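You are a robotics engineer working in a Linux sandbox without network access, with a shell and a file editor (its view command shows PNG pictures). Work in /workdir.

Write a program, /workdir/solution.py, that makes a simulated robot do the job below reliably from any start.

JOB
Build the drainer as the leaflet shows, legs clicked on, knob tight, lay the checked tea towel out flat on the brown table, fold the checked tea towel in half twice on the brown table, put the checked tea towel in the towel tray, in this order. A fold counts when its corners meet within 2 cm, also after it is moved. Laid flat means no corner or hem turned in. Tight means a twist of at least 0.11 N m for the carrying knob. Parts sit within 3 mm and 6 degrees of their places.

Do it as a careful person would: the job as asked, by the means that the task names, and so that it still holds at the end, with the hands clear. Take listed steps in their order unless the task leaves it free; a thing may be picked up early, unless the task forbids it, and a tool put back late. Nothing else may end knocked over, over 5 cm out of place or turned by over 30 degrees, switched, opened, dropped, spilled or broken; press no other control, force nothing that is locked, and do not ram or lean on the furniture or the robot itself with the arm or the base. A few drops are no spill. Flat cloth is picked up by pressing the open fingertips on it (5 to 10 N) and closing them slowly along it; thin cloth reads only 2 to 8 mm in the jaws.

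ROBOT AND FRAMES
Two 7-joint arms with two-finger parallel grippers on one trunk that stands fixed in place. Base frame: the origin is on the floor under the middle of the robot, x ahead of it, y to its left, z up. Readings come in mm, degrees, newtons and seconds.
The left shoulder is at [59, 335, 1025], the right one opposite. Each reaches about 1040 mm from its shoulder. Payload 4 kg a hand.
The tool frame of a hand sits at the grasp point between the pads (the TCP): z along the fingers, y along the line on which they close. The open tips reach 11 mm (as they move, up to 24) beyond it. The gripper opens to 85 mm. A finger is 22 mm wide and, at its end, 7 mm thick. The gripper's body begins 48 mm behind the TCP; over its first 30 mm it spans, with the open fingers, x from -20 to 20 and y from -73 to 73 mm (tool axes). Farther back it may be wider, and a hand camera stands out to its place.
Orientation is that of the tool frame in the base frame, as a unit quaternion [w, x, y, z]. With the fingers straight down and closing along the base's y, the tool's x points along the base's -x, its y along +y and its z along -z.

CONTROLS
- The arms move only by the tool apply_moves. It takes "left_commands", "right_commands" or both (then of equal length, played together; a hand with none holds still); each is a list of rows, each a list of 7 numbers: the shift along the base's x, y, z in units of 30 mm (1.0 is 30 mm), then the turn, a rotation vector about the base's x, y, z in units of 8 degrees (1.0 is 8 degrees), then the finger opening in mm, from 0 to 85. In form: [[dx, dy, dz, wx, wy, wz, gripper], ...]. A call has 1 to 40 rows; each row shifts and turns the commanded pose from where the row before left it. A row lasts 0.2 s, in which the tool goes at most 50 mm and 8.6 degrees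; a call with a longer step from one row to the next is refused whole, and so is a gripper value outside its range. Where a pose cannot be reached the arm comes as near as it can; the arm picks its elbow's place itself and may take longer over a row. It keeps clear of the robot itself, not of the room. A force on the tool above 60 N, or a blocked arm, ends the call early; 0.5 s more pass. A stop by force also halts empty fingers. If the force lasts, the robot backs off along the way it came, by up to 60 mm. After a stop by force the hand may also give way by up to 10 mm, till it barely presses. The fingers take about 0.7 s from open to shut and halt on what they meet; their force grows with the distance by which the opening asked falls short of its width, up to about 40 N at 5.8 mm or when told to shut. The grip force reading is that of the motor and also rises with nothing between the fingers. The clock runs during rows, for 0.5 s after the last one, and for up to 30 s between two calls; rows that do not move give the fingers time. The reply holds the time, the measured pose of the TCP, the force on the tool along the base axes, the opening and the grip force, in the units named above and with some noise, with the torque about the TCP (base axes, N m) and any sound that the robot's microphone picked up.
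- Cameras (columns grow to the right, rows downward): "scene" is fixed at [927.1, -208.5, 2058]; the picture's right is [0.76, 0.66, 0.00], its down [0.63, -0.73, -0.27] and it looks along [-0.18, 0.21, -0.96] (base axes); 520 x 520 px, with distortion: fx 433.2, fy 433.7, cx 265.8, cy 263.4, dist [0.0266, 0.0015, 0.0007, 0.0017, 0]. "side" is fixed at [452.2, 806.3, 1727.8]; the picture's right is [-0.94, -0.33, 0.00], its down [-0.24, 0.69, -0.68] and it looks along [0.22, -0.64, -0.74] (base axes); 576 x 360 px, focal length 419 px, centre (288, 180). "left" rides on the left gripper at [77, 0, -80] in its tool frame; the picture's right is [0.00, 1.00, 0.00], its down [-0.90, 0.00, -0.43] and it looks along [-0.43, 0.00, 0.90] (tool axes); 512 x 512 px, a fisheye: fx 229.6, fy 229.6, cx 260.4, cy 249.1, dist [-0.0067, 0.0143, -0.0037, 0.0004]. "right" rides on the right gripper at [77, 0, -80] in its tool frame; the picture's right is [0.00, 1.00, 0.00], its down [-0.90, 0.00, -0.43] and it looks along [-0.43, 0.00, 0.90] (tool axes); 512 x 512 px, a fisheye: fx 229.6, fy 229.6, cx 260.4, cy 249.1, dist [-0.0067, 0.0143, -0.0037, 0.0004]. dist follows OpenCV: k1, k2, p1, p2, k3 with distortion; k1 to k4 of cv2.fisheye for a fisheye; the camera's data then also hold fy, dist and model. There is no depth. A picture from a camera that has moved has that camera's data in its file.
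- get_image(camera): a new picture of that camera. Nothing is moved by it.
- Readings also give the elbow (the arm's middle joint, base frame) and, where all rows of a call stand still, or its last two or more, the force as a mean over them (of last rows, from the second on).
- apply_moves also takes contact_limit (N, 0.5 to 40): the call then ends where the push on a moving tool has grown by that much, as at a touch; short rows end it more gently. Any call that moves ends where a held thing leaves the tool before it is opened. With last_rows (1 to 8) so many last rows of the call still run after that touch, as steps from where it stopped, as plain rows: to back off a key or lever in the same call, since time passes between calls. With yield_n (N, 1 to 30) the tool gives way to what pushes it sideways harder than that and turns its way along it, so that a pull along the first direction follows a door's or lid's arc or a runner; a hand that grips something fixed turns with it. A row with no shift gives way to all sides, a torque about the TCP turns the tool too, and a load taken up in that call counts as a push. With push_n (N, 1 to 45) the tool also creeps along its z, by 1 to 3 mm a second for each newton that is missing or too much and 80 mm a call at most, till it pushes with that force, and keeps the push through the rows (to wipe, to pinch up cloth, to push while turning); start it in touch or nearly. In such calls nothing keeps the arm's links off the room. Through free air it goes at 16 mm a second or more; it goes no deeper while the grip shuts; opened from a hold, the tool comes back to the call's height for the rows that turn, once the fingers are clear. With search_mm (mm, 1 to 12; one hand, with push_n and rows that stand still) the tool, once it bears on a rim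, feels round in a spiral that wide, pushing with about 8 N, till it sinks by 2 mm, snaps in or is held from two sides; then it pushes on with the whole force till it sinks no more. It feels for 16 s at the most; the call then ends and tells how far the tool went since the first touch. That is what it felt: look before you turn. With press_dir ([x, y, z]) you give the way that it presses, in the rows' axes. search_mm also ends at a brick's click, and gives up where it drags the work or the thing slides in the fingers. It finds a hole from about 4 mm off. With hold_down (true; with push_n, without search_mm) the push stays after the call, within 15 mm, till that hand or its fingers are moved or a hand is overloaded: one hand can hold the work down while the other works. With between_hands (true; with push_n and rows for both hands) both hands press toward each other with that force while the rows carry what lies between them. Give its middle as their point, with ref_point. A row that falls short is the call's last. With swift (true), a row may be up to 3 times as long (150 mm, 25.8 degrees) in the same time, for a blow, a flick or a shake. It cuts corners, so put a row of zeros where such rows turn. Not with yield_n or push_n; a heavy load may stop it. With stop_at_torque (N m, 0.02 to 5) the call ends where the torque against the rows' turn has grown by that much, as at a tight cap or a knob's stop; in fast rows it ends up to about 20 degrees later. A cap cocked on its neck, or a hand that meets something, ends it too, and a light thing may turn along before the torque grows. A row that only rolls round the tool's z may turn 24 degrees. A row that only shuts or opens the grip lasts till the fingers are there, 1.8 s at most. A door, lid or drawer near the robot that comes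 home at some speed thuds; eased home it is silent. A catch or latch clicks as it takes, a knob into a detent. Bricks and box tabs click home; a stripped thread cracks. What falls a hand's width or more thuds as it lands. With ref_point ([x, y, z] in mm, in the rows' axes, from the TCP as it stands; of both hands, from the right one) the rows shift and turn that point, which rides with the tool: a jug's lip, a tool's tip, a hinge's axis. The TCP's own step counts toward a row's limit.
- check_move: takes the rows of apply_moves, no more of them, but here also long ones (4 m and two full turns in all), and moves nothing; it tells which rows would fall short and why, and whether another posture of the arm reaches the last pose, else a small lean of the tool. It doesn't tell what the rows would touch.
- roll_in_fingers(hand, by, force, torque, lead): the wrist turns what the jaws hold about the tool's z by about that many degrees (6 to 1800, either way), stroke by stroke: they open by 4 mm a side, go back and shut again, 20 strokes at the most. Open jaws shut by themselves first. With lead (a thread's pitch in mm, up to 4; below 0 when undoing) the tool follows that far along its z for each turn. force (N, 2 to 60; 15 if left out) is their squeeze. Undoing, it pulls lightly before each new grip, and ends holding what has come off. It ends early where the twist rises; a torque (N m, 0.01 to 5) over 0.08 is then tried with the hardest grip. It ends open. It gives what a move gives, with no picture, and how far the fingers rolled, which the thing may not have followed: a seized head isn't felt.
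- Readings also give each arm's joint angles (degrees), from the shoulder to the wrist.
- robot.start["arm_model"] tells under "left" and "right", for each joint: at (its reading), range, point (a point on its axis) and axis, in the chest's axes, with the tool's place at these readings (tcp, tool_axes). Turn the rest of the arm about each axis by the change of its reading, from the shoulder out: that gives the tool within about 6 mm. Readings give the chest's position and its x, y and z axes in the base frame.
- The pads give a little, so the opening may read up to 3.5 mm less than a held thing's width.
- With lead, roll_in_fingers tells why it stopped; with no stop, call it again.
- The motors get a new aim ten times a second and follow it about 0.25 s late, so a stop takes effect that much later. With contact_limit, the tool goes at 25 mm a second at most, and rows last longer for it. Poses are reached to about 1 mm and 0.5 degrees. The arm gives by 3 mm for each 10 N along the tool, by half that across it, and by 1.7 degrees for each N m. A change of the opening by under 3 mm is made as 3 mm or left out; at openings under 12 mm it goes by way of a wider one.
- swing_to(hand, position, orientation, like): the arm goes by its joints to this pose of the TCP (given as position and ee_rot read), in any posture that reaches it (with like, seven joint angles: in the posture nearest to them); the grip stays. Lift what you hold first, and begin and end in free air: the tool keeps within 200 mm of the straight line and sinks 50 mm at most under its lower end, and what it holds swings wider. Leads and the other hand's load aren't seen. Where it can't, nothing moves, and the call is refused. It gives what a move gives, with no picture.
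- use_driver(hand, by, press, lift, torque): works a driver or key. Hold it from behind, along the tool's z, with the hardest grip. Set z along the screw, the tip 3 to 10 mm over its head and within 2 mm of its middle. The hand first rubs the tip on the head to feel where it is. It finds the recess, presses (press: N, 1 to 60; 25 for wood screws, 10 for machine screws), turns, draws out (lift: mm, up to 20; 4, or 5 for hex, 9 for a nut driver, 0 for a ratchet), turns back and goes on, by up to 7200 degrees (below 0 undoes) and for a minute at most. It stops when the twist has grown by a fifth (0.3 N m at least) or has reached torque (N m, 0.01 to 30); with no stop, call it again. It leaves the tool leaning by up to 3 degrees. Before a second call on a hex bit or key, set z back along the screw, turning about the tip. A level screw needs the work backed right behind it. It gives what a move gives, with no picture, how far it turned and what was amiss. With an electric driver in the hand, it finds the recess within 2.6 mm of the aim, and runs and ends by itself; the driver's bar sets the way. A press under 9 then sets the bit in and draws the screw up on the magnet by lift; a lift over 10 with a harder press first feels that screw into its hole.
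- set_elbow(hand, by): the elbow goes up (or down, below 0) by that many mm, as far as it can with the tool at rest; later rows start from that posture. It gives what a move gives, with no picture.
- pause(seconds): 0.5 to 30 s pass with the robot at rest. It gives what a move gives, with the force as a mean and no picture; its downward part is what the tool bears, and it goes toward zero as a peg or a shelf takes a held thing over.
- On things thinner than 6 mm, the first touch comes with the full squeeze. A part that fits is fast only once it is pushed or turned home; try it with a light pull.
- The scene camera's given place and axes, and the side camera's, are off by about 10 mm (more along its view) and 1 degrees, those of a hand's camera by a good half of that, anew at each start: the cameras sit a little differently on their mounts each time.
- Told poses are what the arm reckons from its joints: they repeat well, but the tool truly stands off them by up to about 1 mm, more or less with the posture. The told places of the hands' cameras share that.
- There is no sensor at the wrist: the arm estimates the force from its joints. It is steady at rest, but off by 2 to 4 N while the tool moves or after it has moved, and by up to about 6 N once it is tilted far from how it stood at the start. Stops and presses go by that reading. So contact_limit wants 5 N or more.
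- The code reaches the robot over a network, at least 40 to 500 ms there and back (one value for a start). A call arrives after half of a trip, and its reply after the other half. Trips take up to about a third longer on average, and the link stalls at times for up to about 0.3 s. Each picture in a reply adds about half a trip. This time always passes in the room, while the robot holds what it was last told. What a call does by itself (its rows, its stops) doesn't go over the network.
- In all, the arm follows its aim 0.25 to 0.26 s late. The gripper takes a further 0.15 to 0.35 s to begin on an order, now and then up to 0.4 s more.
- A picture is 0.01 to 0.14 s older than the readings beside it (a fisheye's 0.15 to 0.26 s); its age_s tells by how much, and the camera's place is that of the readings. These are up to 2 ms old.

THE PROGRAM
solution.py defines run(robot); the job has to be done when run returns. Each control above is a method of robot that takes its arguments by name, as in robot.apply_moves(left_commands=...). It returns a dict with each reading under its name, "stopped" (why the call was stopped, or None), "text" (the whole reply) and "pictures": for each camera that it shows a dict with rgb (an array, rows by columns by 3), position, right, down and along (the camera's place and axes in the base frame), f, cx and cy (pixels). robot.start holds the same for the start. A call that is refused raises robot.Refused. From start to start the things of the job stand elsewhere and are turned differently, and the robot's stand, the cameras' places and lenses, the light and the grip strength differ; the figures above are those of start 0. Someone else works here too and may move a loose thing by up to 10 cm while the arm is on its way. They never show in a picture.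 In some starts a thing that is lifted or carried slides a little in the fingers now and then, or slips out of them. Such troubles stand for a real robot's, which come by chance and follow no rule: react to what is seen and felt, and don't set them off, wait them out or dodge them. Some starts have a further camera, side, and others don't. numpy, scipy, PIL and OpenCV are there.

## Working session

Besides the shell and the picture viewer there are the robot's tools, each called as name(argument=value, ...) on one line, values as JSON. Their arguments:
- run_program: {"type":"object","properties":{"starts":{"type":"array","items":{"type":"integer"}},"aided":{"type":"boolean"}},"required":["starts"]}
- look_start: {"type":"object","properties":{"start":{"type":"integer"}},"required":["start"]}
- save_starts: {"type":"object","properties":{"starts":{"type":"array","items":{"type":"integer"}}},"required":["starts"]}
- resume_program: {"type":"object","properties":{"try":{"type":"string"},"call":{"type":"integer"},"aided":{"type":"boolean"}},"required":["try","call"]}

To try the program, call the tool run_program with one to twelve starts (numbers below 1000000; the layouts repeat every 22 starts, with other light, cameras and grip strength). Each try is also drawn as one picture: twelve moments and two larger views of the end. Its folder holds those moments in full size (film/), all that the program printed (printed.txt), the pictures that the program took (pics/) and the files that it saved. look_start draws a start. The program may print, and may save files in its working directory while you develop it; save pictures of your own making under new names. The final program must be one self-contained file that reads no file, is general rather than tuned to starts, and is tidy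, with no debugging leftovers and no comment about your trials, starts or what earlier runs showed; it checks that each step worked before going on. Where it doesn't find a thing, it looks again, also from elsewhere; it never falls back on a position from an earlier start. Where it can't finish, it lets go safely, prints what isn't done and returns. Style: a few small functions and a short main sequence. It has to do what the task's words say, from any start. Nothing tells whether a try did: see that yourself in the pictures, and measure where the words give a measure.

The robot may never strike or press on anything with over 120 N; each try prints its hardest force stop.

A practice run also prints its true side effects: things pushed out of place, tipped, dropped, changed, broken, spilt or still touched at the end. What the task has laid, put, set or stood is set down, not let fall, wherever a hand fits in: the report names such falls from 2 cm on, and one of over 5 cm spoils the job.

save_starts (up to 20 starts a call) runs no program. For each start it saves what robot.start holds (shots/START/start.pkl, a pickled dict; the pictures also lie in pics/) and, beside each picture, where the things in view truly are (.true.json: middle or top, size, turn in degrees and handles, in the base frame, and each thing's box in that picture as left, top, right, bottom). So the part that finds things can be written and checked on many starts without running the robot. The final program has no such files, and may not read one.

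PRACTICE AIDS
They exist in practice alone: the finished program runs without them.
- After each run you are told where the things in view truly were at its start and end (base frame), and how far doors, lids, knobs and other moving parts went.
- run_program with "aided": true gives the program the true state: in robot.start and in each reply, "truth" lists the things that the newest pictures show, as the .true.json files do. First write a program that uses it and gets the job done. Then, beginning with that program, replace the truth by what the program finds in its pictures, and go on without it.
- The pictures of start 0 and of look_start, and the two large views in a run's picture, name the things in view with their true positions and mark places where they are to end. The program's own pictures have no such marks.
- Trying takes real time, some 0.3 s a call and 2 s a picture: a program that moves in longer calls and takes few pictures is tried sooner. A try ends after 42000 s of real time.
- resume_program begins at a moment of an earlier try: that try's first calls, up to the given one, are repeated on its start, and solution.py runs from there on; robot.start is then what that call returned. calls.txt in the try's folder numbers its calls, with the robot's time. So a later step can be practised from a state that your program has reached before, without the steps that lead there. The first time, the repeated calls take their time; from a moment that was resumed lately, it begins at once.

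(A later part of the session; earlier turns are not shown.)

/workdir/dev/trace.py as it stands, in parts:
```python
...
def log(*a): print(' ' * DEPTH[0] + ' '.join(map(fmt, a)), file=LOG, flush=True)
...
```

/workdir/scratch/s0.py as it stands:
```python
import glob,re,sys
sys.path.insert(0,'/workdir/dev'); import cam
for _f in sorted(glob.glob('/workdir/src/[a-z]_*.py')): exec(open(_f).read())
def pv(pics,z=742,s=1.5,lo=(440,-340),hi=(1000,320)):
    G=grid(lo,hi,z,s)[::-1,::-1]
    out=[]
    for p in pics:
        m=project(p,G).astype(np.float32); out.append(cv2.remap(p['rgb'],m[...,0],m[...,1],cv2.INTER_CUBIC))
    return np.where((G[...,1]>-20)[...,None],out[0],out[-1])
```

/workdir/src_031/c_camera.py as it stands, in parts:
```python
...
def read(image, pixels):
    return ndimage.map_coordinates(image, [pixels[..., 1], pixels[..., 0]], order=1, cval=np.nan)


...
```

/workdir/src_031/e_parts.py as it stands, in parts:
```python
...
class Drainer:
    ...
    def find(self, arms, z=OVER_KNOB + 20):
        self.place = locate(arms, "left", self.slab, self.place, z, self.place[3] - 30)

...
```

```bash
cd /workdir; for s in 233 234 235 237 238 239; do echo "== $s"; sh cl.sh 031 $s; done; for s in 1001 1006; do sh rl.sh 031 $s; grep -n "thread_has" runs/031_start$s/log.txt; done
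```

```text
== 233

S1 (271,118,282,88) a0.179 b317/171/369/358 top797 g(157,51,199,181,337,149) |open l(790,101) r(778,-24) str420 
S2 (456,305,484,304) a0.827 b391/296/223/314 top768 g(470,466,242,257,597,478) |hem-1/1 l(780,165) r(784,-216) str371 
S3 (428,385,508,364) a0.970 b282/274/312/320 top763 g(414,511,368,328,633,512) |hem-1/-1 l(540,211) r(538,-193) l(540,211) r(538,-192) l(540,211) T(6.1,7),(5.3,5)>(4.6,7),(1.9,44) T(4.9,8),(1.9,45)>(3.4,4),(1.9,44) |back l(544,207) l(544,206) T(6.8,9),(1.9,44)>(2.3,20),(1.9,44) str389 
S4 (484,262,500,270) a0.723 b287/350/276/314 top771 g(489,551,290,268,573,488) |hem2/1 l(749,213) r(760,-201) str403 
S5 (508,368,508,366) a1.014 b273/302/296/297 top749 g(511,628,370,363,631,513) !!FORCED O |fold l(705,239) r(699,-241) T(1.5,44),(4.9,0)>(1.5,44),(0.0,36) |back r(700,-235) offl17/16 offr8/3 |back 
S6 (510,344,511,306) a0.917 b281/279/294/312 top765 g(513,608,310,339,606,513) |hem2/-1 l(538,209) r(568,-229) r(568,-228) T(1.9,44),(5.7,5)>(1.9,44),(1.9,44) str425 
S7 (508,270,504,270) a0.742 b319/268/284/302 top752 g(510,581,294,279,569,488) |hem0/1 l(752,215) r(760,-224) l(753,211) r(760,-222) T(6.5,7),(6.5,4)>(1.9,45),(2.3,45) str421 
S8 (512,368,508,368) a1.017 b284/289/305/309 top748 g(513,632,374,368,633,512) !!FORCED G |hem0/1 l(869,214) r(850,-202) r(849,-202) T(1.9,44),(6.8,4)>(1.9,44),(1.5,45) str407 
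S9 (506,364,512,361) a1.002 b286/281/289/305 top749 g(507,632,366,365,623,512) !!FORCED R |hem3/1 l(864,204) r(883,-228) |back l(862,202) r(880,-227) str420 
S10 (508,372,508,368) a1.015 b271/296/307/307 top746 g(511,633,374,369,632,513) |fold l(705,235) r(711,-245) offl2/2 offr3/3 
S11 (508,186,512,184) a0.510 b279/292/299/279 top751 g(518,517,5,3,516,515) |turn |fold |take 
S12 (456,174,470,178) a0.458 b322/305/282/342 top751 g(512,511,4,4,511,510) 
S13 (506,178,508,182) a0.497 b353/296/300/258 top746 g(511,510,4,9,514,513) T(3.4,11),(2.3,44)>(2.3,44),(2.3,44) 
S14 (254,188,256,178) a0.253 b304/287/297/305 top756 g(5,10,5,7,6,9) |put |take 
S15 (254,190,254,180) a0.253 b300/281/286/302 top756 g(5,10,5,7,6,9) 
S16 (256,190,252,176) a0.250 b292/279/338/322 top756 g(5,11,5,8,8,12) 
S17 (250,188,244,188) a0.253 b320/258/312/292 top761 g(4,7,3,8,8,9) !!DONE True
== 234

S1 (271,120,281,97) a0.186 b319/186/317/348 |open l(791,107) l(791,108) T(7.8,4)>(3.1,38) |back l(792,101) r(778,-26) |back r(784,-24) str370 
S2 (492,295,446,306) a0.783 b289/315/332/319 |hem1/1 l(765,218) r(776,-213) str423 
S3 (494,362,480,366) a0.934 b253/282/317/304 |iron 
S4 (498,366,474,366) a0.931 b255/274/305/309 |hem-89/-1 l(866,208) r(562,188) |back l(863,204) |back l(856,195) str295 
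S5 (378,358,344,356) a0.677 b304/266/338/294 |hem2/1 l(825,155) r(861,-133) l(825,153) T(7.8,7),(1.9,38)>(4.3,39),(1.9,39) |back l(821,147) l(821,147) T(7.8,9),(2.5,38)>(3.7,39),(1.9,39) str281 
S6 (394,360,386,358) a0.739 b302/299/282/317 |hem-96/-1 l(860,147) r(527,181) |back r(531,177) str332 
S7 (385,373,332,326) a0.708 b287/335/287/307 |hem-5/1 l(820,136) r(792,-188) str339 
S8 (374,365,426,378) a0.788 b282/376/337/241 |hem0/-1 l(544,130) r(550,-247) |back r(554,-244) str374 
S9 (470,350,422,290) a0.830 b286/401/309/294 |hem-2/1 l(833,185) r(766,-215) str422 
S10 (486,374,463,357) a0.935 b279/356/287/287 |hem5/-1 l(534,152) r(568,-253) str403 
S11 (472,263,474,279) a0.678 b279/279/289/279 |hem1/1 l(746,212) r(760,-200) str422 
S12 (492,358,484,370) a0.940 b282/396/291/292 |iron 
S13 (504,352,472,370) a0.933 b282/401/296/273 |hem0/1 l(886,194) r(885,-237) str421 
S14 (488,358,508,370) a1.009 b294/388/278/279 |iron 
S15 (500,352,512,372) a1.006 b310/378/289/300 |hem-88/-1 l(873,205) r(581,186) |back !!TimeoutError: cap
== 235

S1 (269,119,284,87) a0.176 b322/159/363/346 top797 g(157,51,199,181,337,149) |open l(790,102) l(790,101) T(4.8,3)>(1.9,38) r(775,-23) r(774,-22) T(1.9,38),(5.9,9)>(1.9,39),(2.2,25) str404 
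S2 (488,314,492,318) a0.856 b253/302/325/299 top756 g(486,567,319,326,597,484) |hem1/1 l(792,224) r(800,-193) l(793,222) r(800,-191) T(4.4,4),(5.5,5)>(2.2,38),(2.2,38) str403 
S3 (508,366,512,364) a1.015 b291/287/282/328 top749 g(513,633,371,369,631,513) !!FORCED P |hem1/1 l(865,229) r(868,-207) l(866,228) r(868,-203) T(5.5,4),(7.0,10)>(1.9,27),(1.9,38) l(862,227) r(864,-202) str420 
S4 (506,374,510,360) a1.013 b279/292/300/325 top748 g(513,634,368,375,631,512) !!FORCED G |hem0/1 l(872,220) r(855,-194) str406 
S5 (506,369,511,355) a1.003 b296/291/279/297 top751 g(513,633,359,370,627,514) |hem4/1 l(864,214) r(884,-220) l(865,212) T(5.5,4),(1.9,39)>(1.9,39),(1.9,38) str420 
S6 (506,370,512,360) a1.012 b307/294/296/304 top748 g(512,631,368,372,633,513) !!FORCED R |hem-0/1 l(868,215) r(863,-220) l(868,214) r(863,-217) T(5.5,5),(4.8,5)>(1.9,39),(2.2,39) |back l(865,212) r(860,-217) str421 
S7 (506,372,508,364) a1.013 b314/291/299/305 top748 g(513,634,370,374,631,511) |fold l(706,240) r(713,-239) offl1/1 offr0/1 
S8 (506,186,512,184) a0.508 b279/315/297/261 top752 g(516,517,5,6,514,515) |turn |fold |take 
S9 (454,182,454,174) a0.442 b297/312/279/325 top748 g(512,511,5,6,510,509) 
S10 (498,176,488,186) a0.477 b282/328/261/250 top747 g(513,513,4,11,513,513) 
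S11 (250,184,248,192) a0.256 b304/253/314/343 top756 g(8,15,6,7,4,10) |put |take 
S12 (250,188,246,192) a0.256 b286/253/302/332 top756 g(8,15,6,7,4,10) 
S13 (256,190,244,188) a0.250 b281/271/266/259 top757 g(7,14,7,9,6,12) 
S14 (248,184,248,194) a0.254 b296/256/314/327 top760 g(9,14,5,7,6,11) !!DONE True
== 237

S1 (274,119,286,88) a0.181 b302/176/369/353 top797 g(157,51,199,181,337,149) |open l(791,108) l(790,108) T(3.7,4)>(1.9,41) r(775,-20) r(775,-19) T(1.5,40),(5.2,9)>(1.5,40),(3.0,32) str419 
S2 (516,306,480,318) a0.867 b287/315/342/314 top750 g(515,598,329,325,599,489) |hem0/1 l(791,212) r(797,-226) l(791,210) r(797,-226) r(797,-226) T(5.2,8),(4.8,6)>(2.2,31),(4.8,7) T(2.2,31),(5.2,7)>(2.2,30),(1.9,40) str421 
S3 (510,370,512,368) a1.019 b297/289/271/323 top751 g(513,633,371,370,634,515) !!FORCED R |hem1/1 l(865,195) r(867,-241) l(865,193) T(5.2,5),(2.2,40)>(1.9,41),(2.2,40) |back l(861,193) r(863,-239) str423 
S4 (508,370,512,368) a1.020 b299/281/286/317 top750 g(510,633,374,371,631,512) !!FORCED O |fold l(717,216) r(704,-265) r(703,-264) T(1.9,41),(5.5,4)>(1.9,40),(1.9,40) offl30/27 offr27/30 |back 
S5 (506,354,506,308) a0.917 b297/284/282/314 top764 g(509,611,308,355,603,508) |hem4/-1 l(541,172) r(585,-263) l(541,171) r(586,-261) l(541,171) T(5.9,4),(5.2,4)>(2.2,41),(2.2,20) str422 
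S6 (510,272,504,270) a0.744 b305/307/264/323 top746 g(512,586,291,290,580,499) |hem0/1 l(763,201) r(756,-236) l(762,199) r(756,-234) T(5.9,4),(5.5,5)>(2.2,40),(2.2,41) str421 
S7 (510,370,512,368) a1.026 b305/305/278/332 top747 g(514,636,373,369,632,516) !!FORCED F |hem1/1 l(840,169) r(865,-244) str407 
S8 (472,363,514,372) a0.973 b296/289/282/315 top765 g(470,605,377,367,629,515) |iron 
S9 (494,369,512,370) a0.972 b256/297/304/309 top765 g(483,612,375,368,631,515) |hem-92/-1 l(885,197) r(589,185) r(590,185) r(590,185) T(5.2,4)>(3.7,5) |back l(884,195) |back l(877,188) |back |back pinch-FAIL 
S10 (492,366,504,370) a0.989 b396/307/291/320 top759 g(495,621,375,368,623,504) |hem-1/1 l(886,213) r(885,-215) str421 
S11 (506,370,514,370) a1.023 b323/289/297/307 top747 g(509,637,375,373,631,515) |fold l(708,215) r(719,-267) offl3/1 offr1/1 
S12 (518,184,512,168) a0.514 b282/315/304/346 top762 g(516,519,7,5,513,516) fold_-FAIL !!DONE False
== 238

S1 (271,119,281,95) a0.182 b314/177/319/338 top797 g(157,51,199,181,337,149) |open l(790,108) l(790,109) T(6.9,5)>(3.6,35) |back l(792,101) l(792,101) T(7.3,3)>(2.6,16) r(778,-23) r(778,-22) T(2.3,15),(7.6,6)>(2.3,15),(3.3,36) str386 
S2 (516,289,488,312) a0.833 b299/328/302/292 top757 g(515,536,292,316,590,444) |hem0/1 l(775,231) r(787,-207) l(775,228) r(786,-205) T(6.9,6),(5.9,4)>(2.3,35),(2.3,35) str421 
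S3 (510,368,510,370) a1.020 b300/289/276/314 top748 g(512,632,372,369,632,513) !!FORCED G |hem0/1 l(867,205) r(852,-210) l(867,203) r(852,-210) T(7.3,3),(7.3,3)>(2.3,35),(1.7,35) str406 
S4 (480,370,511,353) a0.956 b302/281/276/296 top760 g(480,631,357,371,601,514) |iron 
S5 (473,368,511,363) a0.957 b287/294/279/286 top756 g(472,629,368,370,601,513) |hem-86/-1 l(859,218) r(552,189) |back l(851,210) l(851,210) T(6.3,6),(2.3,35)>(2.3,35),(2.3,36) str291 
S6 (386,340,376,368) a0.743 b307/333/305/292 top762 g(407,530,343,355,531,391) |hem-88/-1 l(839,140) r(532,146) l(838,140) r(533,146) T(6.3,7),(7.6,6)>(2.3,35),(2.6,13) str314 
S7 (442,338,332,368) a0.750 b284/340/315/396 top767 g(337,428,335,212,489,424) |hem2/1 l(814,144) r(824,-240) |back r(821,-234) |back r(817,-228) r(817,-228) T(2.3,35),(6.9,5)>(2.3,35),(2.3,15) str372 
S8 (425,371,457,379) a0.887 b281/300/350/199 top759 g(428,577,371,338,500,388) |hem4/-1 l(530,161) r(558,-227) l(530,159) r(558,-225) T(6.3,4),(7.3,6)>(2.3,36),(2.3,13) str373 
S9 (456,276,468,260) a0.700 b286/315/353/368 top765 g(405,497,290,227,488,436) |hem0/1 l(755,183) r(756,-199) l(755,183) r(756,-199) T(7.3,5),(5.6,4)>(2.3,13),(2.3,35) str375 
S10 (456,372,510,356) a0.974 b289/297/286/435 top760 g(511,628,370,324,545,443) |hem-2/-1 l(540,185) r(529,-254) l(540,183) r(529,-252) T(6.3,4),(6.9,6)>(2.3,19),(2.3,18) str421 
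S11 (498,264,508,252) a0.752 b299/274/312/475 top751 g(497,592,287,263,516,469) |hem1/1 l(748,213) r(744,-208) r(744,-203) T(2.3,29),(8.2,9)>(2.3,30),(2.3,36) str404 
S12 (498,368,479,338) a0.966 b297/302/310/453 top765 g(449,584,370,326,570,473) |iron 
S13 (492,359,461,344) a0.947 b287/307/312/448 top760 g(434,563,362,319,569,472) |hem-85/-1 l(862,186) r(566,156) |back r(572,151) str288 
S14 (388,380,304,368) a0.714 b278/328/302/327 top765 g(388,538,351,311,421,323) |hem-89/-1 !!TimeoutError: cap
== 239

S1 (271,118,282,88) a0.180 b315/167/365/350 top797 g(157,51,199,181,337,149) |open l(790,102) l(790,102) T(6.1,5)>(2.5,44) r(777,-24) r(777,-24) T(2.1,43),(6.5,9)>(2.1,44),(2.1,43) str389 
S2 (474,321,446,310) a0.795 b305/365/346/310 top758 g(449,543,326,312,521,409) |hem3/1 l(788,213) r(796,-202) r(796,-200) T(8.4,17),(5.1,4)>(8.4,17),(2.5,43) |back l(786,205) l(786,205) T(6.8,5),(2.5,43)>(4.8,43),(2.5,44) |back l(781,196) str388 
S3 (458,373,512,366) a0.951 b218/266/279/286 top762 g(435,566,368,365,627,513) |hem-3/-1 l(553,239) r(535,-199) l(553,238) r(536,-197) l(553,238) T(6.1,7),(5.5,5)>(4.0,7),(2.1,43) T(4.4,9),(2.1,42)>(3.2,4),(2.1,43) |back l(557,238) str437 
S4 (496,254,508,272) a0.724 b297/284/274/284 top767 g(500,568,294,275,580,497) |hem1/1 l(742,202) r(760,-216) l(742,202) r(760,-215) l(742,202) r(760,-215) T(3.2,9),(5.1,6)>(4.0,6),(4.0,7) T(4.0,6),(4.0,6)>(2.5,43),(0.0,33) |back r(757,-214) str404 
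S5 (510,368,510,368) a1.021 b263/266/286/302 top749 g(513,632,373,365,630,511) !!FORCED R |hem-1/1 l(883,223) r(871,-213) l(883,221) r(871,-213) r(871,-213) T(6.5,5),(4.0,6)>(2.1,44),(4.0,6) T(2.1,44),(4.4,7)>(2.1,43),(2.1,43) |back l(879,221) r(867,-210) str421 
S6 (504,370,508,370) a1.014 b276/289/282/315 top748 g(508,633,374,369,627,510) !!FORCED F |hem1/1 l(848,190) r(876,-222) str407 
S7 (472,364,507,368) a0.961 b276/286/297/310 top763 g(472,600,374,363,628,511) |iron 
S8 (502,374,510,368) a0.994 b248/279/281/287 top756 g(498,622,372,371,630,510) !!FORCED P |hem-2/1 l(887,213) r(886,-218) l(883,213) r(882,-219) l(883,210) r(882,-218) T(6.1,4),(6.5,6)>(2.1,43),(2.1,43) str423 
S9 (504,372,508,366) a1.015 b300/268/300/320 top748 g(508,631,371,373,631,511) |fold l(728,239) r(706,-240) offl13/1 offr4/1 
S10 (510,182,514,184) a0.512 b284/300/286/273 top752 g(517,517,4,7,512,512) |turn |fold |take 
S11 (456,180,456,174) a0.446 b279/292/264/328 top750 g(513,512,4,7,508,507) 
S12 (490,178,492,176) a0.484 b287/307/273/327 top750 g(510,510,4,15,512,512) 
S13 (253,187,252,193) a0.259 b284/263/261/309 top761 g(2,12,12,5,7,12) |put |take 
S14 (253,187,252,193) a0.260 b291/271/264/304 top761 g(2,12,12,5,7,12) 
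S15 (254,188,248,176) a0.256 b289/268/292/327 top756 g(2,12,13,10,12,18) 
S16 (246,186,246,192) a0.253 b302/279/299/314 top759 g(3,10,10,7,9,11) !!DONE True
s[686,213,818,51,5,6] low-0 OK555 s[673,127,818,154,7,-3] low0 OK659 s[632,30,818,179,15,0] low0 OK724 
CLOTH t726 END 726
s[686,168,818,300,4,-6] low0 OK633 s[632,29,818,168,14,-3] low-0 OK750 
CLOTH t753 END 753
```

```bash
cd /workdir; cat scratch/sv.py scratch/ear.py; python3 scratch/sv.py 031 234:2,3,4,5,6,7,9,10,12,13,14,15
```

```text
exec(open('/workdir/scratch/s0.py').read())
import sys
def surveys(run,s):
    fs=sorted((x for x in glob.glob(f'/workdir/runs/{run}_start{s}/pics/*.png') if '/000_' not in x),key=lambda x:int(x.split('/')[-1].split('_')[0]))
    L=open(f'/workdir/runs/{run}_start{s}/log.txt').read()
    cams=dict((int(a),b) for a,b in re.findall(r'pic (\d+) (left|right|scene)',L))
    out={}
    for n,p in re.findall(r'SURVEY (\d+) pic (\d+)',L):
        p=int(p); idx=[p-1,p] if cams[p]=='right' and cams.get(p-1)=='left' and cams.get(p-2)!='zz' else [p]
        ps=[cam.load(fs[i-1]) for i in idx]
        if len(ps)==2 and np.linalg.norm(ps[0]['position']-ps[1]['position'])>330: ps=ps[1:]
        out[int(n)]=ps
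    return out
def sheet(items,cols=4,s=1.6,lo=(450,-330),hi=(960,310),name='m'):
    ims=[]
    for tag,ps in items:
        im=pv(ps,s=s,lo=lo,hi=hi).copy(); cv2.putText(im,tag,(4,14),0,.5,(255,255,0),1); ims.append(im)
    while len(ims)%cols: ims.append(ims[0]*0)
    cv2.imwrite(f'/workdir/v/{name}.png',np.vstack([np.hstack(ims[i:i+cols]) for i in range(0,len(ims),cols)])[...,::-1])
if __name__=='__main__':
    items=[]
    for a in sys.argv[2:]:
        s,*ns=a.split(':'); S=surveys(sys.argv[1],s)
        items+=[(f'{s}:{n}',S[n]) for n in (map(int,ns[0].split(',')) if ns else S)]
    sheet(items)
exec(open('/workdir/scratch/sv.py').read().split("if __name__")[0])
ims=[]
for a in sys.argv[1:]:
    run,s,ns,k=a.split(':'); k=int(k); S=surveys(run,s)
    for n in map(int,ns.split(',')):
        c=np.load(f'/workdir/runs/{run}_start{s}/cover{n:02d}.npz')['c']; K=corners_of(c,heading_of(c))[k]
        M=SPOTS[c].mean(0); K=K+25*unit(bearing(M-K))
        im=pv([S[n][-1 if k>1 else 0]],s=0.65,lo=K-65,hi=K+64.9).copy()[:200,:200]
        cv2.putText(im,f'{s}:{n}/{k}',(4,14),0,.5,(255,255,0),1); ims.append(im)
while len(ims)%7: ims.append(ims[0]*0)
cv2.imwrite('/workdir/v/m.png',np.vstack([np.hstack(ims[i:i+7]) for i in range(0,len(ims),7)])[...,::-1])
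```

View /workdir/v/m.png

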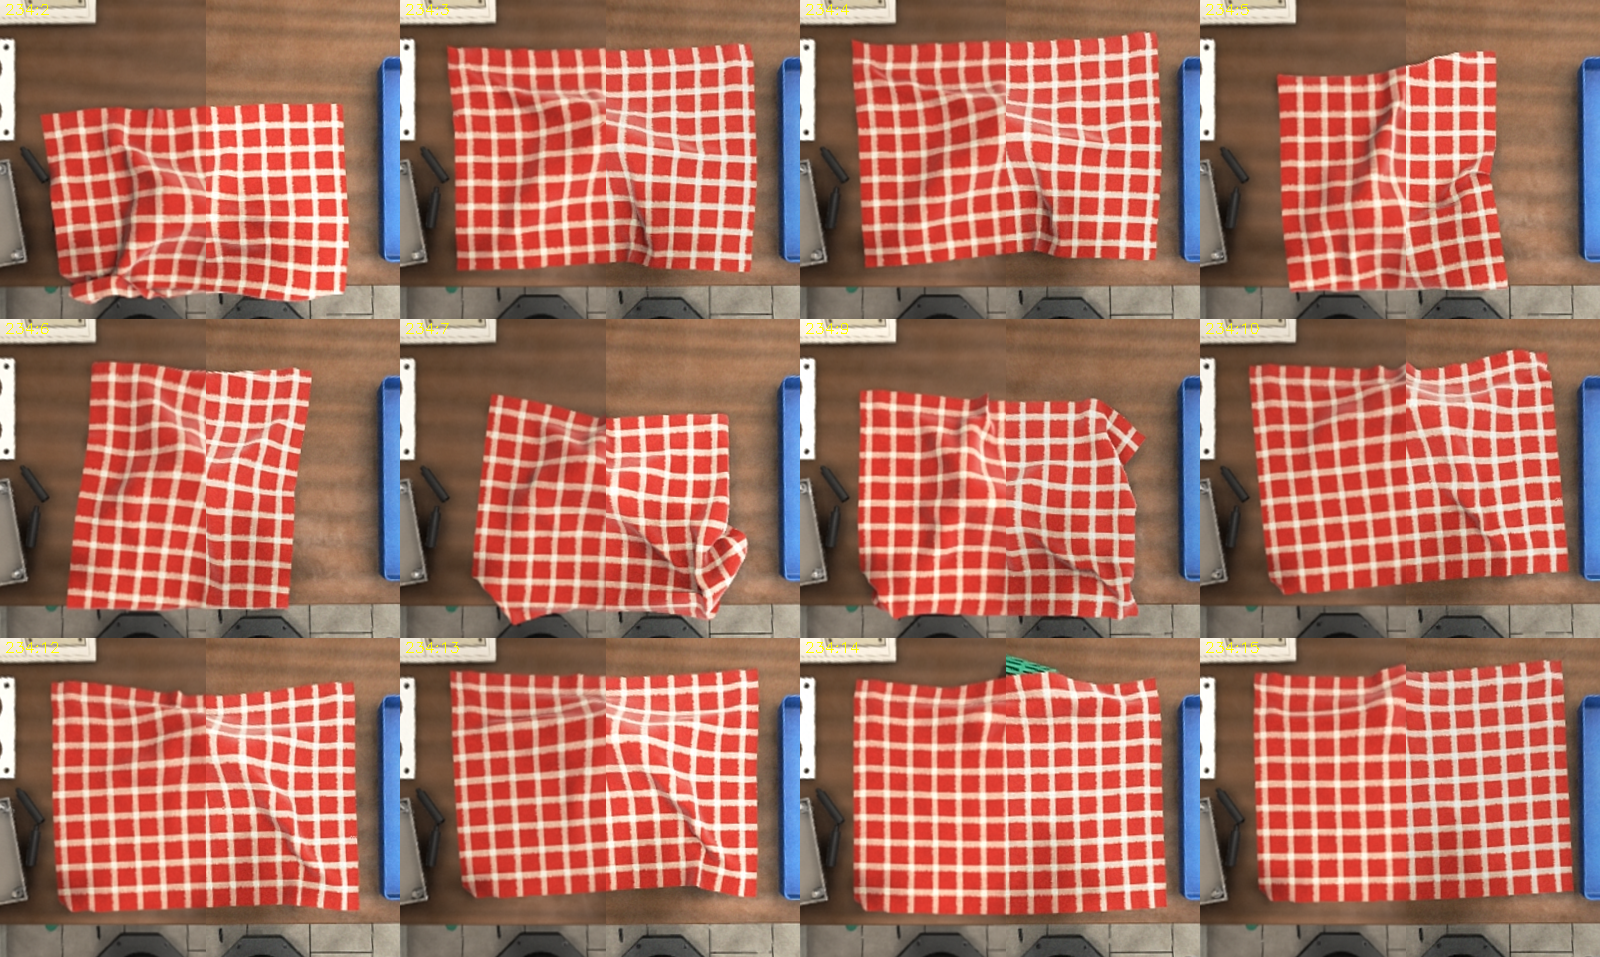

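```bash
cd /workdir; python3 scratch/sv.py 031 238:4,5,6,7,8,10,12,13 237:8,9,10 239:7
```

```text
(no output)
```

View /workdir/v/m.png

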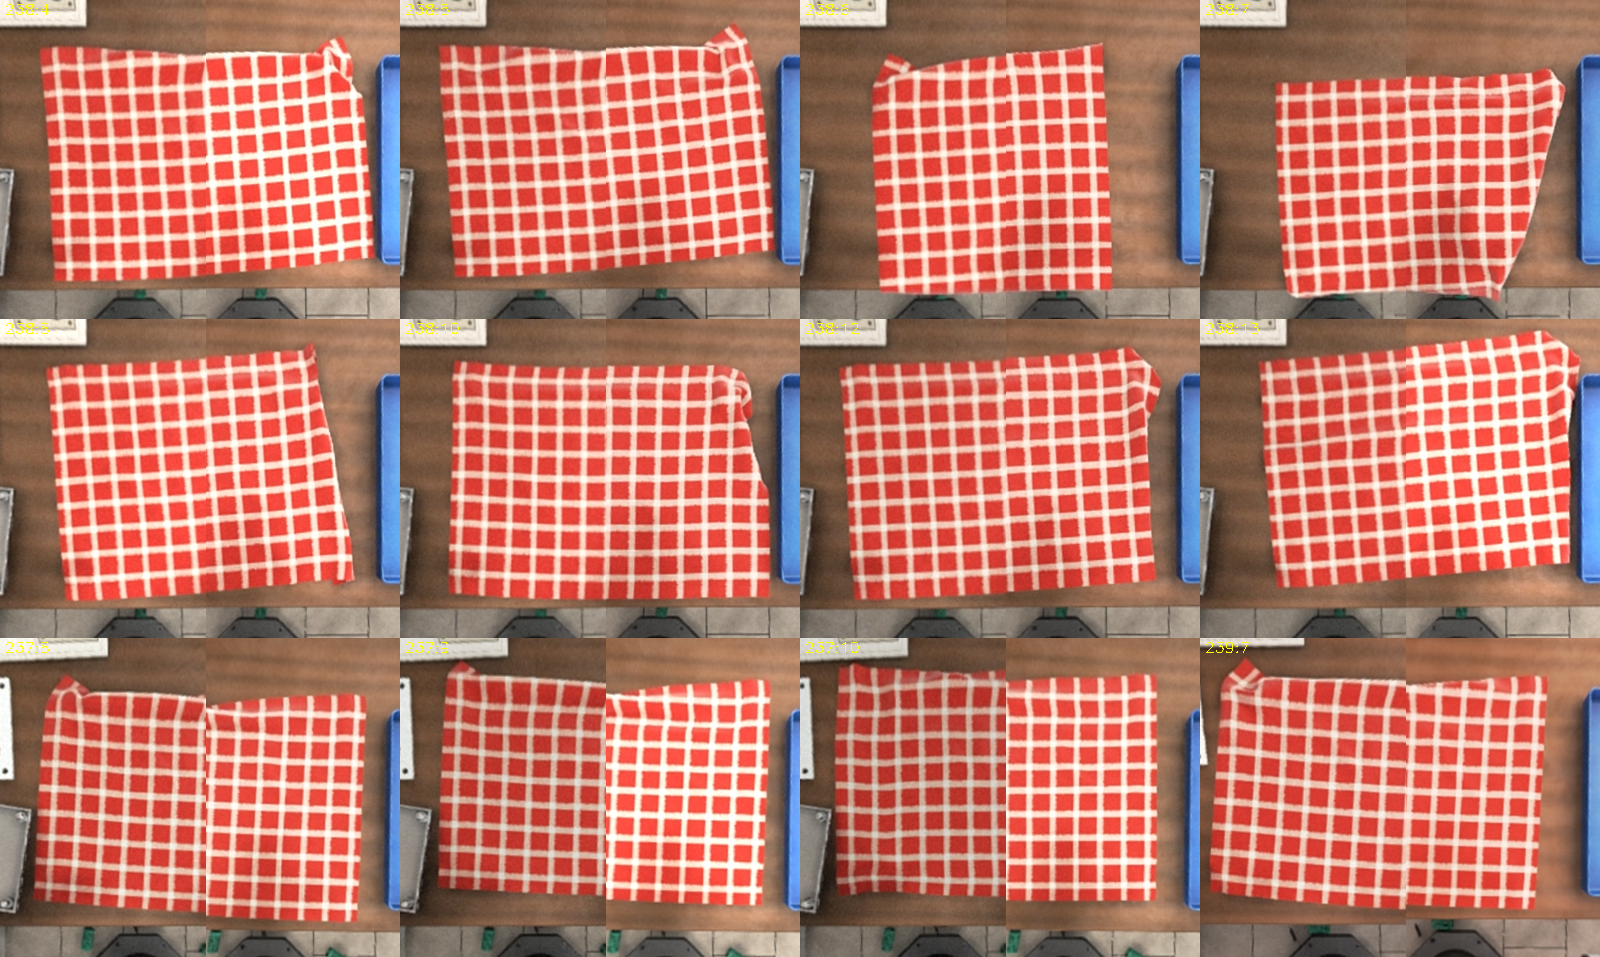

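```bash
cd /workdir; ls runs | sed 's/_start.*//' | sort | uniq -c | tr '\n' ' '; grep -l "swift" dev/exp*.py
```

```text
      1 003       1 004       1 005       1 006       1 007       6 008      10 009      11 010      11 011       1 012       1 013       1 014       1 015       1 016       1 017       1 018       1 019      12 020      12 021      12 022       1 023       1 024      12 025      12 027      12 028      12 029      12 030      12 031 
```

```bash
cd /workdir; python3 scratch/sv.py 031 1006:2,3,4,5,6,7,8,9,10,11 232:2 233:2
```

```text
(no output)
```

View /workdir/v/m.png

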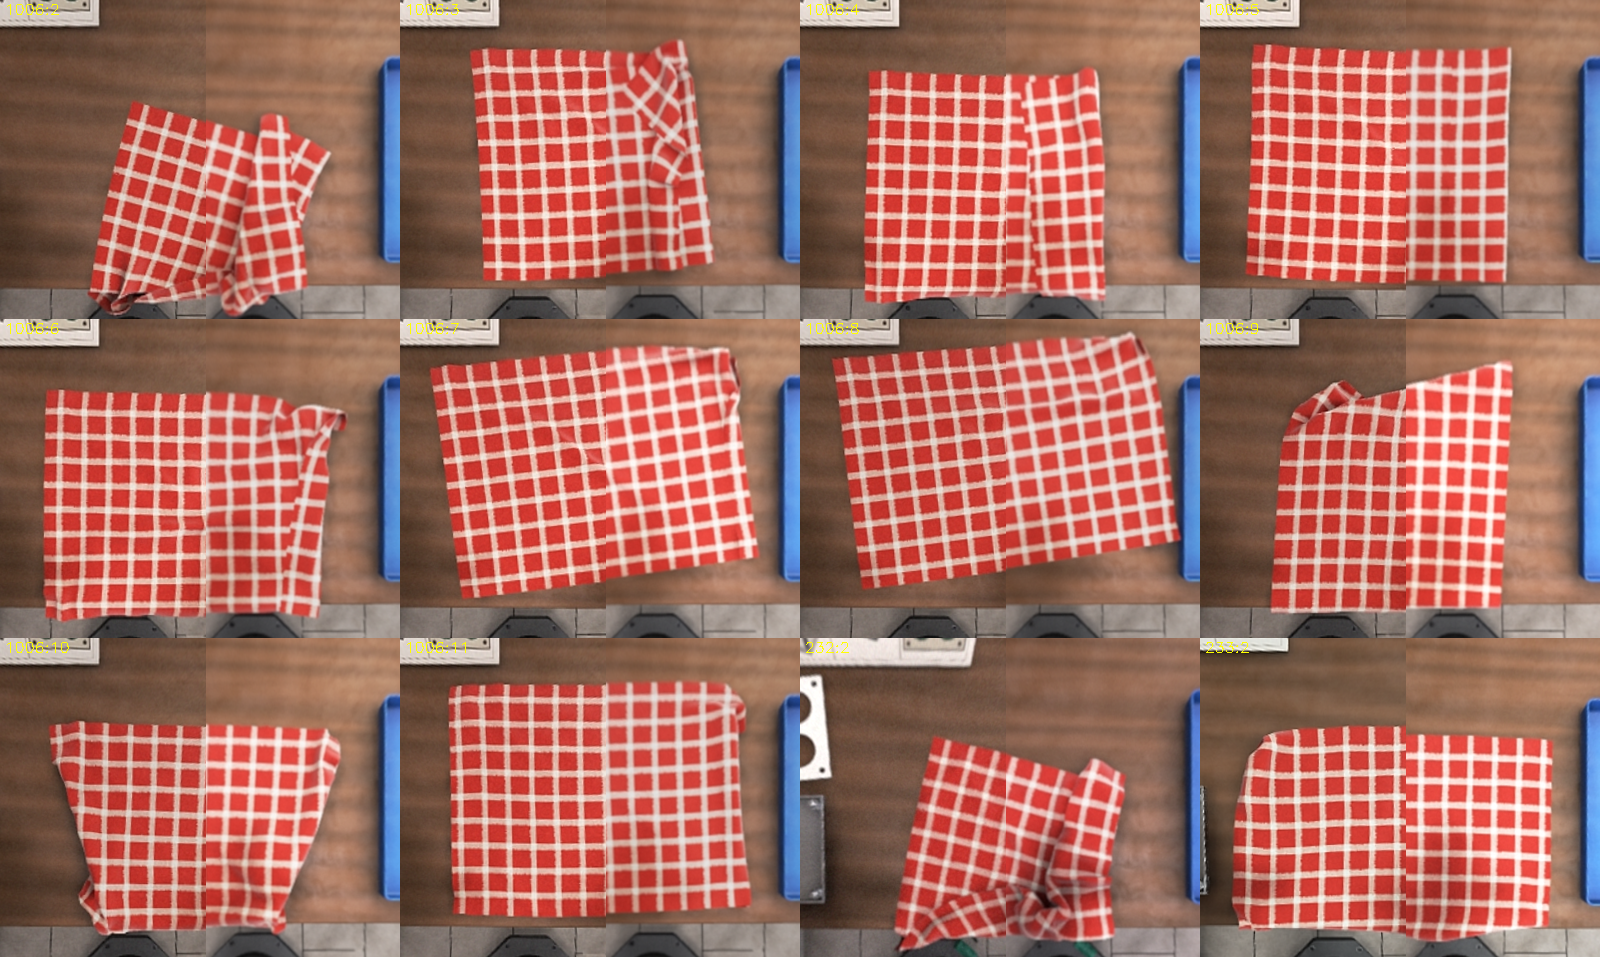

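```bash
cd /workdir; f() { awk -v a="SURVEY $3 " -v b="SURVEY $4 " 'index($0,a){p=1} index($0,b){q=1} p{ if ($0 ~ /TRUE|> lay_by|> iron|SURVEY/) print; if (q && $0 ~ /TRUE/) exit }' runs/$1_start$2/log.txt | sed -E 's/^ +//; s/ +/ /g; s/open [0-9.]+//; s/SURVEY ([0-9]+).*/S\1/' | cut -c1-170; }; f 031 238 10 13; echo; f 031 1006 4 8; grep -n "flip\|def " dev/exp11.py dev/exp12.py | head -30
```

```text
S10
TRUE survey ((512,-290,743),(522,221,741),(892,210,743),(831,-229,741)) top 760  gaps (511,628,370,324,545,443)
> lay_by_hem <198000> -1.66 -1 
TRUE gather ((513,-262,742),(525,196,746),(883,214,743),(829,-228,741)) top 771  gaps (458,602,358,317,521,445)
TRUE carry_between ((744,-185,1130),(744,157,1130),(763,199,815),(742,-189,843)) top 1164  gaps (342,497,318,287,449,389)
TRUE carry_between ((891,-242,1148),(894,208,1144),(896,228,834),(877,-264,865)) top 1184  gaps (450,565,310,284,548,493)
TRUE carry_between ((409,-240,740),(411,210,741),(764,253,744),(734,-218,741)) top 767  gaps (450,607,355,325,536,471)
S11
TRUE survey ((487,-266,655),(494,231,640),(761,252,744),(731,-217,741)) top 751  gaps (497,592,287,263,516,469)
> lay_by_hem <198000> 1.08 1 
TRUE gather ((493,-273,661),(497,233,647),(760,228,743),(741,-196,741)) top 768  gaps (506,573,280,271,502,424)
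TRUE carry_between ((658,-184,837),(657,172,830),(650,152,1134),(654,-178,1117)) top 1163  gaps (356,448,304,280,452,330)
TRUE carry_between ((452,-256,841),(440,204,830),(460,200,1134),(462,-225,1117)) top 1163  gaps (460,542,304,277,516,425)
TRUE carry_between ((535,-238,741),(510,213,741),(885,204,741),(871,-204,741)) top 763  gaps (451,563,375,337,551,408)
S12
TRUE survey ((537,-237,741),(512,212,741),(882,235,742),(863,-238,741)) top 765  gaps (449,584,370,326,570,473)
> iron <198000> 
S13
TRUE survey ((569,-257,741),(530,176,741),(891,205,741),(888,-267,741)) top 760  gaps (434,563,362,319,569,472)

S4
TRUE survey ((848,198,741),(824,-44,743),(471,-74,714),(475,203,737)) top 761  gaps (243,465,355,373,427,277)
> lay_by_hem <198000> 0.60 1 
TRUE gather ((852,192,741),(834,-63,743),(469,-75,718),(479,205,737)) top 769  gaps (255,467,366,373,444,280)
TRUE gather ((852,174,741),(837,-64,743),(470,-72,721),(482,208,739)) top 771  gaps (238,454,367,371,447,280)
TRUE carry_between ((655,141,1132),(643,-71,1104),(574,-63,811),(590,203,828)) top 1162  gaps (214,388,301,316,392,267)
TRUE carry_between ((468,180,1128),(448,-101,1144),(355,-152,816),(429,214,826)) top 1162  gaps (282,469,344,306,448,373)
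TRUE carry_between ((893,195,741),(877,-100,743),(505,-90,743),(520,234,741)) top 761  gaps (295,481,372,375,488,324)
S5
TRUE survey ((891,224,741),(876,-98,744),(506,-90,743),(520,234,741)) top 756  gaps (322,496,370,371,486,324)
> lay_by_hem <198000> -1.25 -1 
TRUE gather ((893,227,741),(870,-94,744),(498,-109,741),(520,209,742)) top 772  gaps (321,518,372,373,462,318)
TRUE carry_between ((734,201,835),(791,-79,840),(738,-131,1106),(745,160,1128)) top 1167  gaps (285,428,276,296,377,291)
TRUE carry_between ((912,230,849),(979,-147,862),(882,-147,1154),(894,205,1145)) top 1187  gaps (383,485,307,297,459,352)
TRUE carry_between ((848,234,741),(779,-246,745),(485,-145,742),(484,210,741)) top 770  gaps (484,524,310,364,543,355)
S6
TRUE survey ((848,234,741),(779,-246,745),(485,-139,743),(479,234,738)) top 770  gaps (484,520,312,369,566,373)
> lay_by_hem <198000> -0.36 1 
TRUE gather ((849,209,741),(794,-238,742),(506,-132,742),(479,236,738)) top 770  gaps (450,483,306,370,569,369)
TRUE gather ((849,209,741),(797,-227,750),(509,-134,742),(479,235,739)) top 776  gaps (439,482,302,370,560,370)
TRUE carry_between ((650,152,1133),(640,-165,1145),(530,-136,882),(639,201,828)) top 1172  gaps (317,400,286,309,484,358)
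TRUE carry_between ((464,207,1130),(454,-221,1143),(324,-192,889),(437,212,827)) top 1168  gaps (428,486,286,304,536,424)
TRUE carry_between ((887,222,741),(878,-219,743),(569,-241,747),(510,207,741)) top 770  gaps (441,561,309,377,562,451)
S7
TRUE survey ((883,261,741),(888,-228,741),(572,-237,746),(511,206,741)) top 761  gaps (489,587,316,376,574,447)
> iron <198000> 
S8
TRUE survey ((898,258,741),(918,-236,741),(603,-299,757),(526,206,741)) top 763  gaps (494,630,321,375,590,511)
dev/exp11.py:6:def force_drops(plan):
dev/exp11.py:8:    def drop(arms, part, goal, share):
dev/exp11.py:12:    def c(arms, part, drainer, seat):
dev/exp11.py:16:    def t(arms, plate, seat):
dev/exp11.py:20:    def g(arms, part, *a):
dev/exp11.py:27:def run(robot):
dev/exp11.py:29:    def full(arms):
dev/exp11.py:31:    def drops(arms):
dev/exp11.py:37:    def cloth(arms):
dev/exp12.py:5:def force_drops(plan):
dev/exp12.py:8:    def g(arms, part, *a):
dev/exp12.py:14:    def sink(arms, *a):
dev/exp12.py:22:    def play(self, tracks, **o):
dev/exp12.py:34:    def guard(f):
dev/exp12.py:35:        def h(*a):
dev/exp12.py:41:    def put(arms, part, *a):
dev/exp12.py:45:def run(robot):
dev/exp12.py:47:    def body(arms):
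```

```bash
cd /workdir; cat > scratch/oh.py <<'P'
import re,glob,sys
for d in sorted(glob.glob('/workdir/runs/0[23]*_start*')):
    run=d.split('/')[-1]
    if run[:3]<'025': continue
    try: T=open(d+'/log.txt').read()
    except: continue
    i=T.find('> open_heap')
    if i<0: continue
    j=T.find('SURVEY',i); seg=T[i:j]; out=[]
    for l in seg.split('\n'):
        l=l.strip()
        if m:=re.match(r'#\d+ (\d+)s ([lr]) \[(\S+?),(\S+?),(\S+?)\] w (\S+) F.*push_n:(8|12),press',l): out.append(f'{m[2]}({float(m[3]):.0f},{float(m[4]):.0f},{float(m[5]):.0f})w{m[6]}')
        elif m:=re.match(r'= stretch (\d+)',l): out.append('STR'+m[1])
    k=T.find('< lay_flat',i); n=len(re.findall('SURVEY',T[i:k if k>0 else None]))
    m=re.search(r'area (\S+)',T[j:])
    print(run.replace('_start',':'),' '.join(o for o in out if o[0]!='l'),'nl',sum(o[0]=='l' for o in out),'a',m and m[1],'steps',n if k>0 else f'>{n}')
P
python3 scratch/oh.py
```

```text
025:201 r(776,-22,771)w6.0/12 STR408 nl 1 a 0.880 steps 2
025:202 r(777,-24,771)w7.2/4 STR391 nl 1 a 0.813 steps 2
025:203 r(776,-24,770)w6.4/4 STR399 nl 1 a 0.857 steps 2
025:204 r(778,-24,771)w6.8/5 STR403 nl 1 a 0.853 steps 2
025:205 r(775,-24,770)w1.9/42 STR396 nl 1 a 0.838 steps 2
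025:206 r(776,-26,770)w4.8/7 STR397 nl 1 a 0.751 steps 6
025:207 r(778,-26,769)w0.0/35 r(787,-27,770)w6.5/7 STR377 nl 2 a 0.826 steps 2
025:208 r(776,-24,770)w8.0/10 STR405 nl 1 a 0.864 steps 2
027:210 r(776,-23,770)w5.5/5 STR416 nl 1 a 0.568 steps >6
027:211 r(776,-22,770)w6.5/8 STR390 nl 2 a 0.832 steps 2
028:212 r(777,-23,771)w6.8/5 STR424 nl 1 a 0.881 steps 2
028:214 r(777,-25,770)w2.1/43 STR401 nl 1 a 0.856 steps 2
028:215 r(777,-21,771)w8.1/10 STR426 nl 1 a 0.841 steps >14
028:218 r(776,-20,770)w6.5/5 STR394 nl 2 a 0.842 steps 2
028:219 r(775,-24,770)w2.1/40 STR419 nl 1 a 0.882 steps 2
028:220 r(778,-24,770)w5.1/5 STR417 nl 1 a 0.862 steps 2
029:1000 r(777,-24,770)w4.1/8 STR415 nl 1 a 0.897 steps 2
029:1001 r(778,-24,770)w0.0/31 r(786,-26,773)w6.3/6 STR385 nl 2 a 0.830 steps 4
029:1002 r(777,-24,770)w7.2/5 STR418 nl 1 a 0.895 steps 2
029:1003 r(778,-26,771)w5.5/5 STR401 nl 1 a 0.860 steps 2
029:1004 r(777,-22,770)w5.9/7 nl 1 a 0.160 steps >29
029:1007 r(774,-23,770)w6.8/7 STR407 nl 1 a 0.866 steps 2
029:1008 r(776,-21,771)w5.5/6 STR422 nl 1 a 0.930 steps 2
029:1009 r(776,-24,770)w6.4/5 STR419 nl 1 a 0.870 steps 2
029:1010 r(781,-23,771)w7.6/14 STR257 nl 2 a 0.466 steps 10
029:1011 r(777,-21,770)w5.1/4 STR399 nl 1 a 0.880 steps 2
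030:1004 r(779,-22,769)w6.2/4 STR402 nl 2 a 0.831 steps 2
030:1005 r(778,-24,771)w7.5/5 STR408 nl 1 a 0.858 steps 2
030:1010 r(778,-21,771)w1.9/36 STR418 nl 1 a 0.867 steps 2
030:222 r(775,-21,770)w2.0/45 STR417 nl 1 a 0.857 steps 4
030:223 r(777,-23,770)w1.9/24 STR400 nl 2 a 0.812 steps >13
030:224 r(776,-22,771)w7.3/11 STR437 nl 1 a 0.879 steps 2
030:225 r(776,-23,771)w5.5/7 STR419 nl 1 a 0.876 steps 2
030:226 r(778,-25,771)w4.3/5 STR401 nl 1 a 0.861 steps >12
030:227 r(777,-23,770)w5.5/5 STR389 nl 2 a 0.747 steps 4
030:228 r(778,-24,772)w6.8/12 STR426 nl 1 a 0.921 steps 4
031:1001 r(779,-24,771)w2.1/39 STR418 nl 3 a 0.860 steps 2
031:1006 r(776,-26,770)w0.0/33 r(782,-24,771)w6.7/9 r(784,-25,771)w3.3/41 STR283 nl 1 a 0.508 steps >10
031:222 r(777,-25,770)w5.2/7 r(777,-25,770)w2.0/46 STR415 nl 1 a 0.865 steps 2
031:223 r(777,-23,771)w7.0/5 r(776,-21,771)w3.0/24 STR425 nl 1 a 0.870 steps 2
031:230 r(779,-26,770)w3.9/4 r(779,-25,770)w2.1/37 STR390 nl 4 a 0.838 steps 2
031:232 r(777,-24,770)w1.2/38 r(782,-24,772)w5.1/6 r(783,-24,772)w2.7/38 STR254 nl 4 a 0.502 steps 2
031:233 r(778,-24,771)w1.9/45 STR420 nl 1 a 0.827 steps 4
031:234 r(778,-26,771)w0.0/31 r(785,-25,772)w1.9/26 STR370 nl 3 a 0.783 steps >14
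031:235 r(776,-24,770)w5.9/9 r(775,-22,771)w2.2/25 STR404 nl 2 a 0.856 steps 2
031:237 r(776,-20,771)w5.2/9 r(775,-19,771)w3.0/32 STR419 nl 2 a 0.867 steps 2
031:238 r(779,-23,772)w7.6/6 r(778,-23,772)w3.3/36 STR386 nl 4 a 0.833 steps 2
031:239 r(778,-24,771)w6.5/9 r(778,-25,769)w2.1/44 STR389 nl 2 a 0.795 steps 4
```

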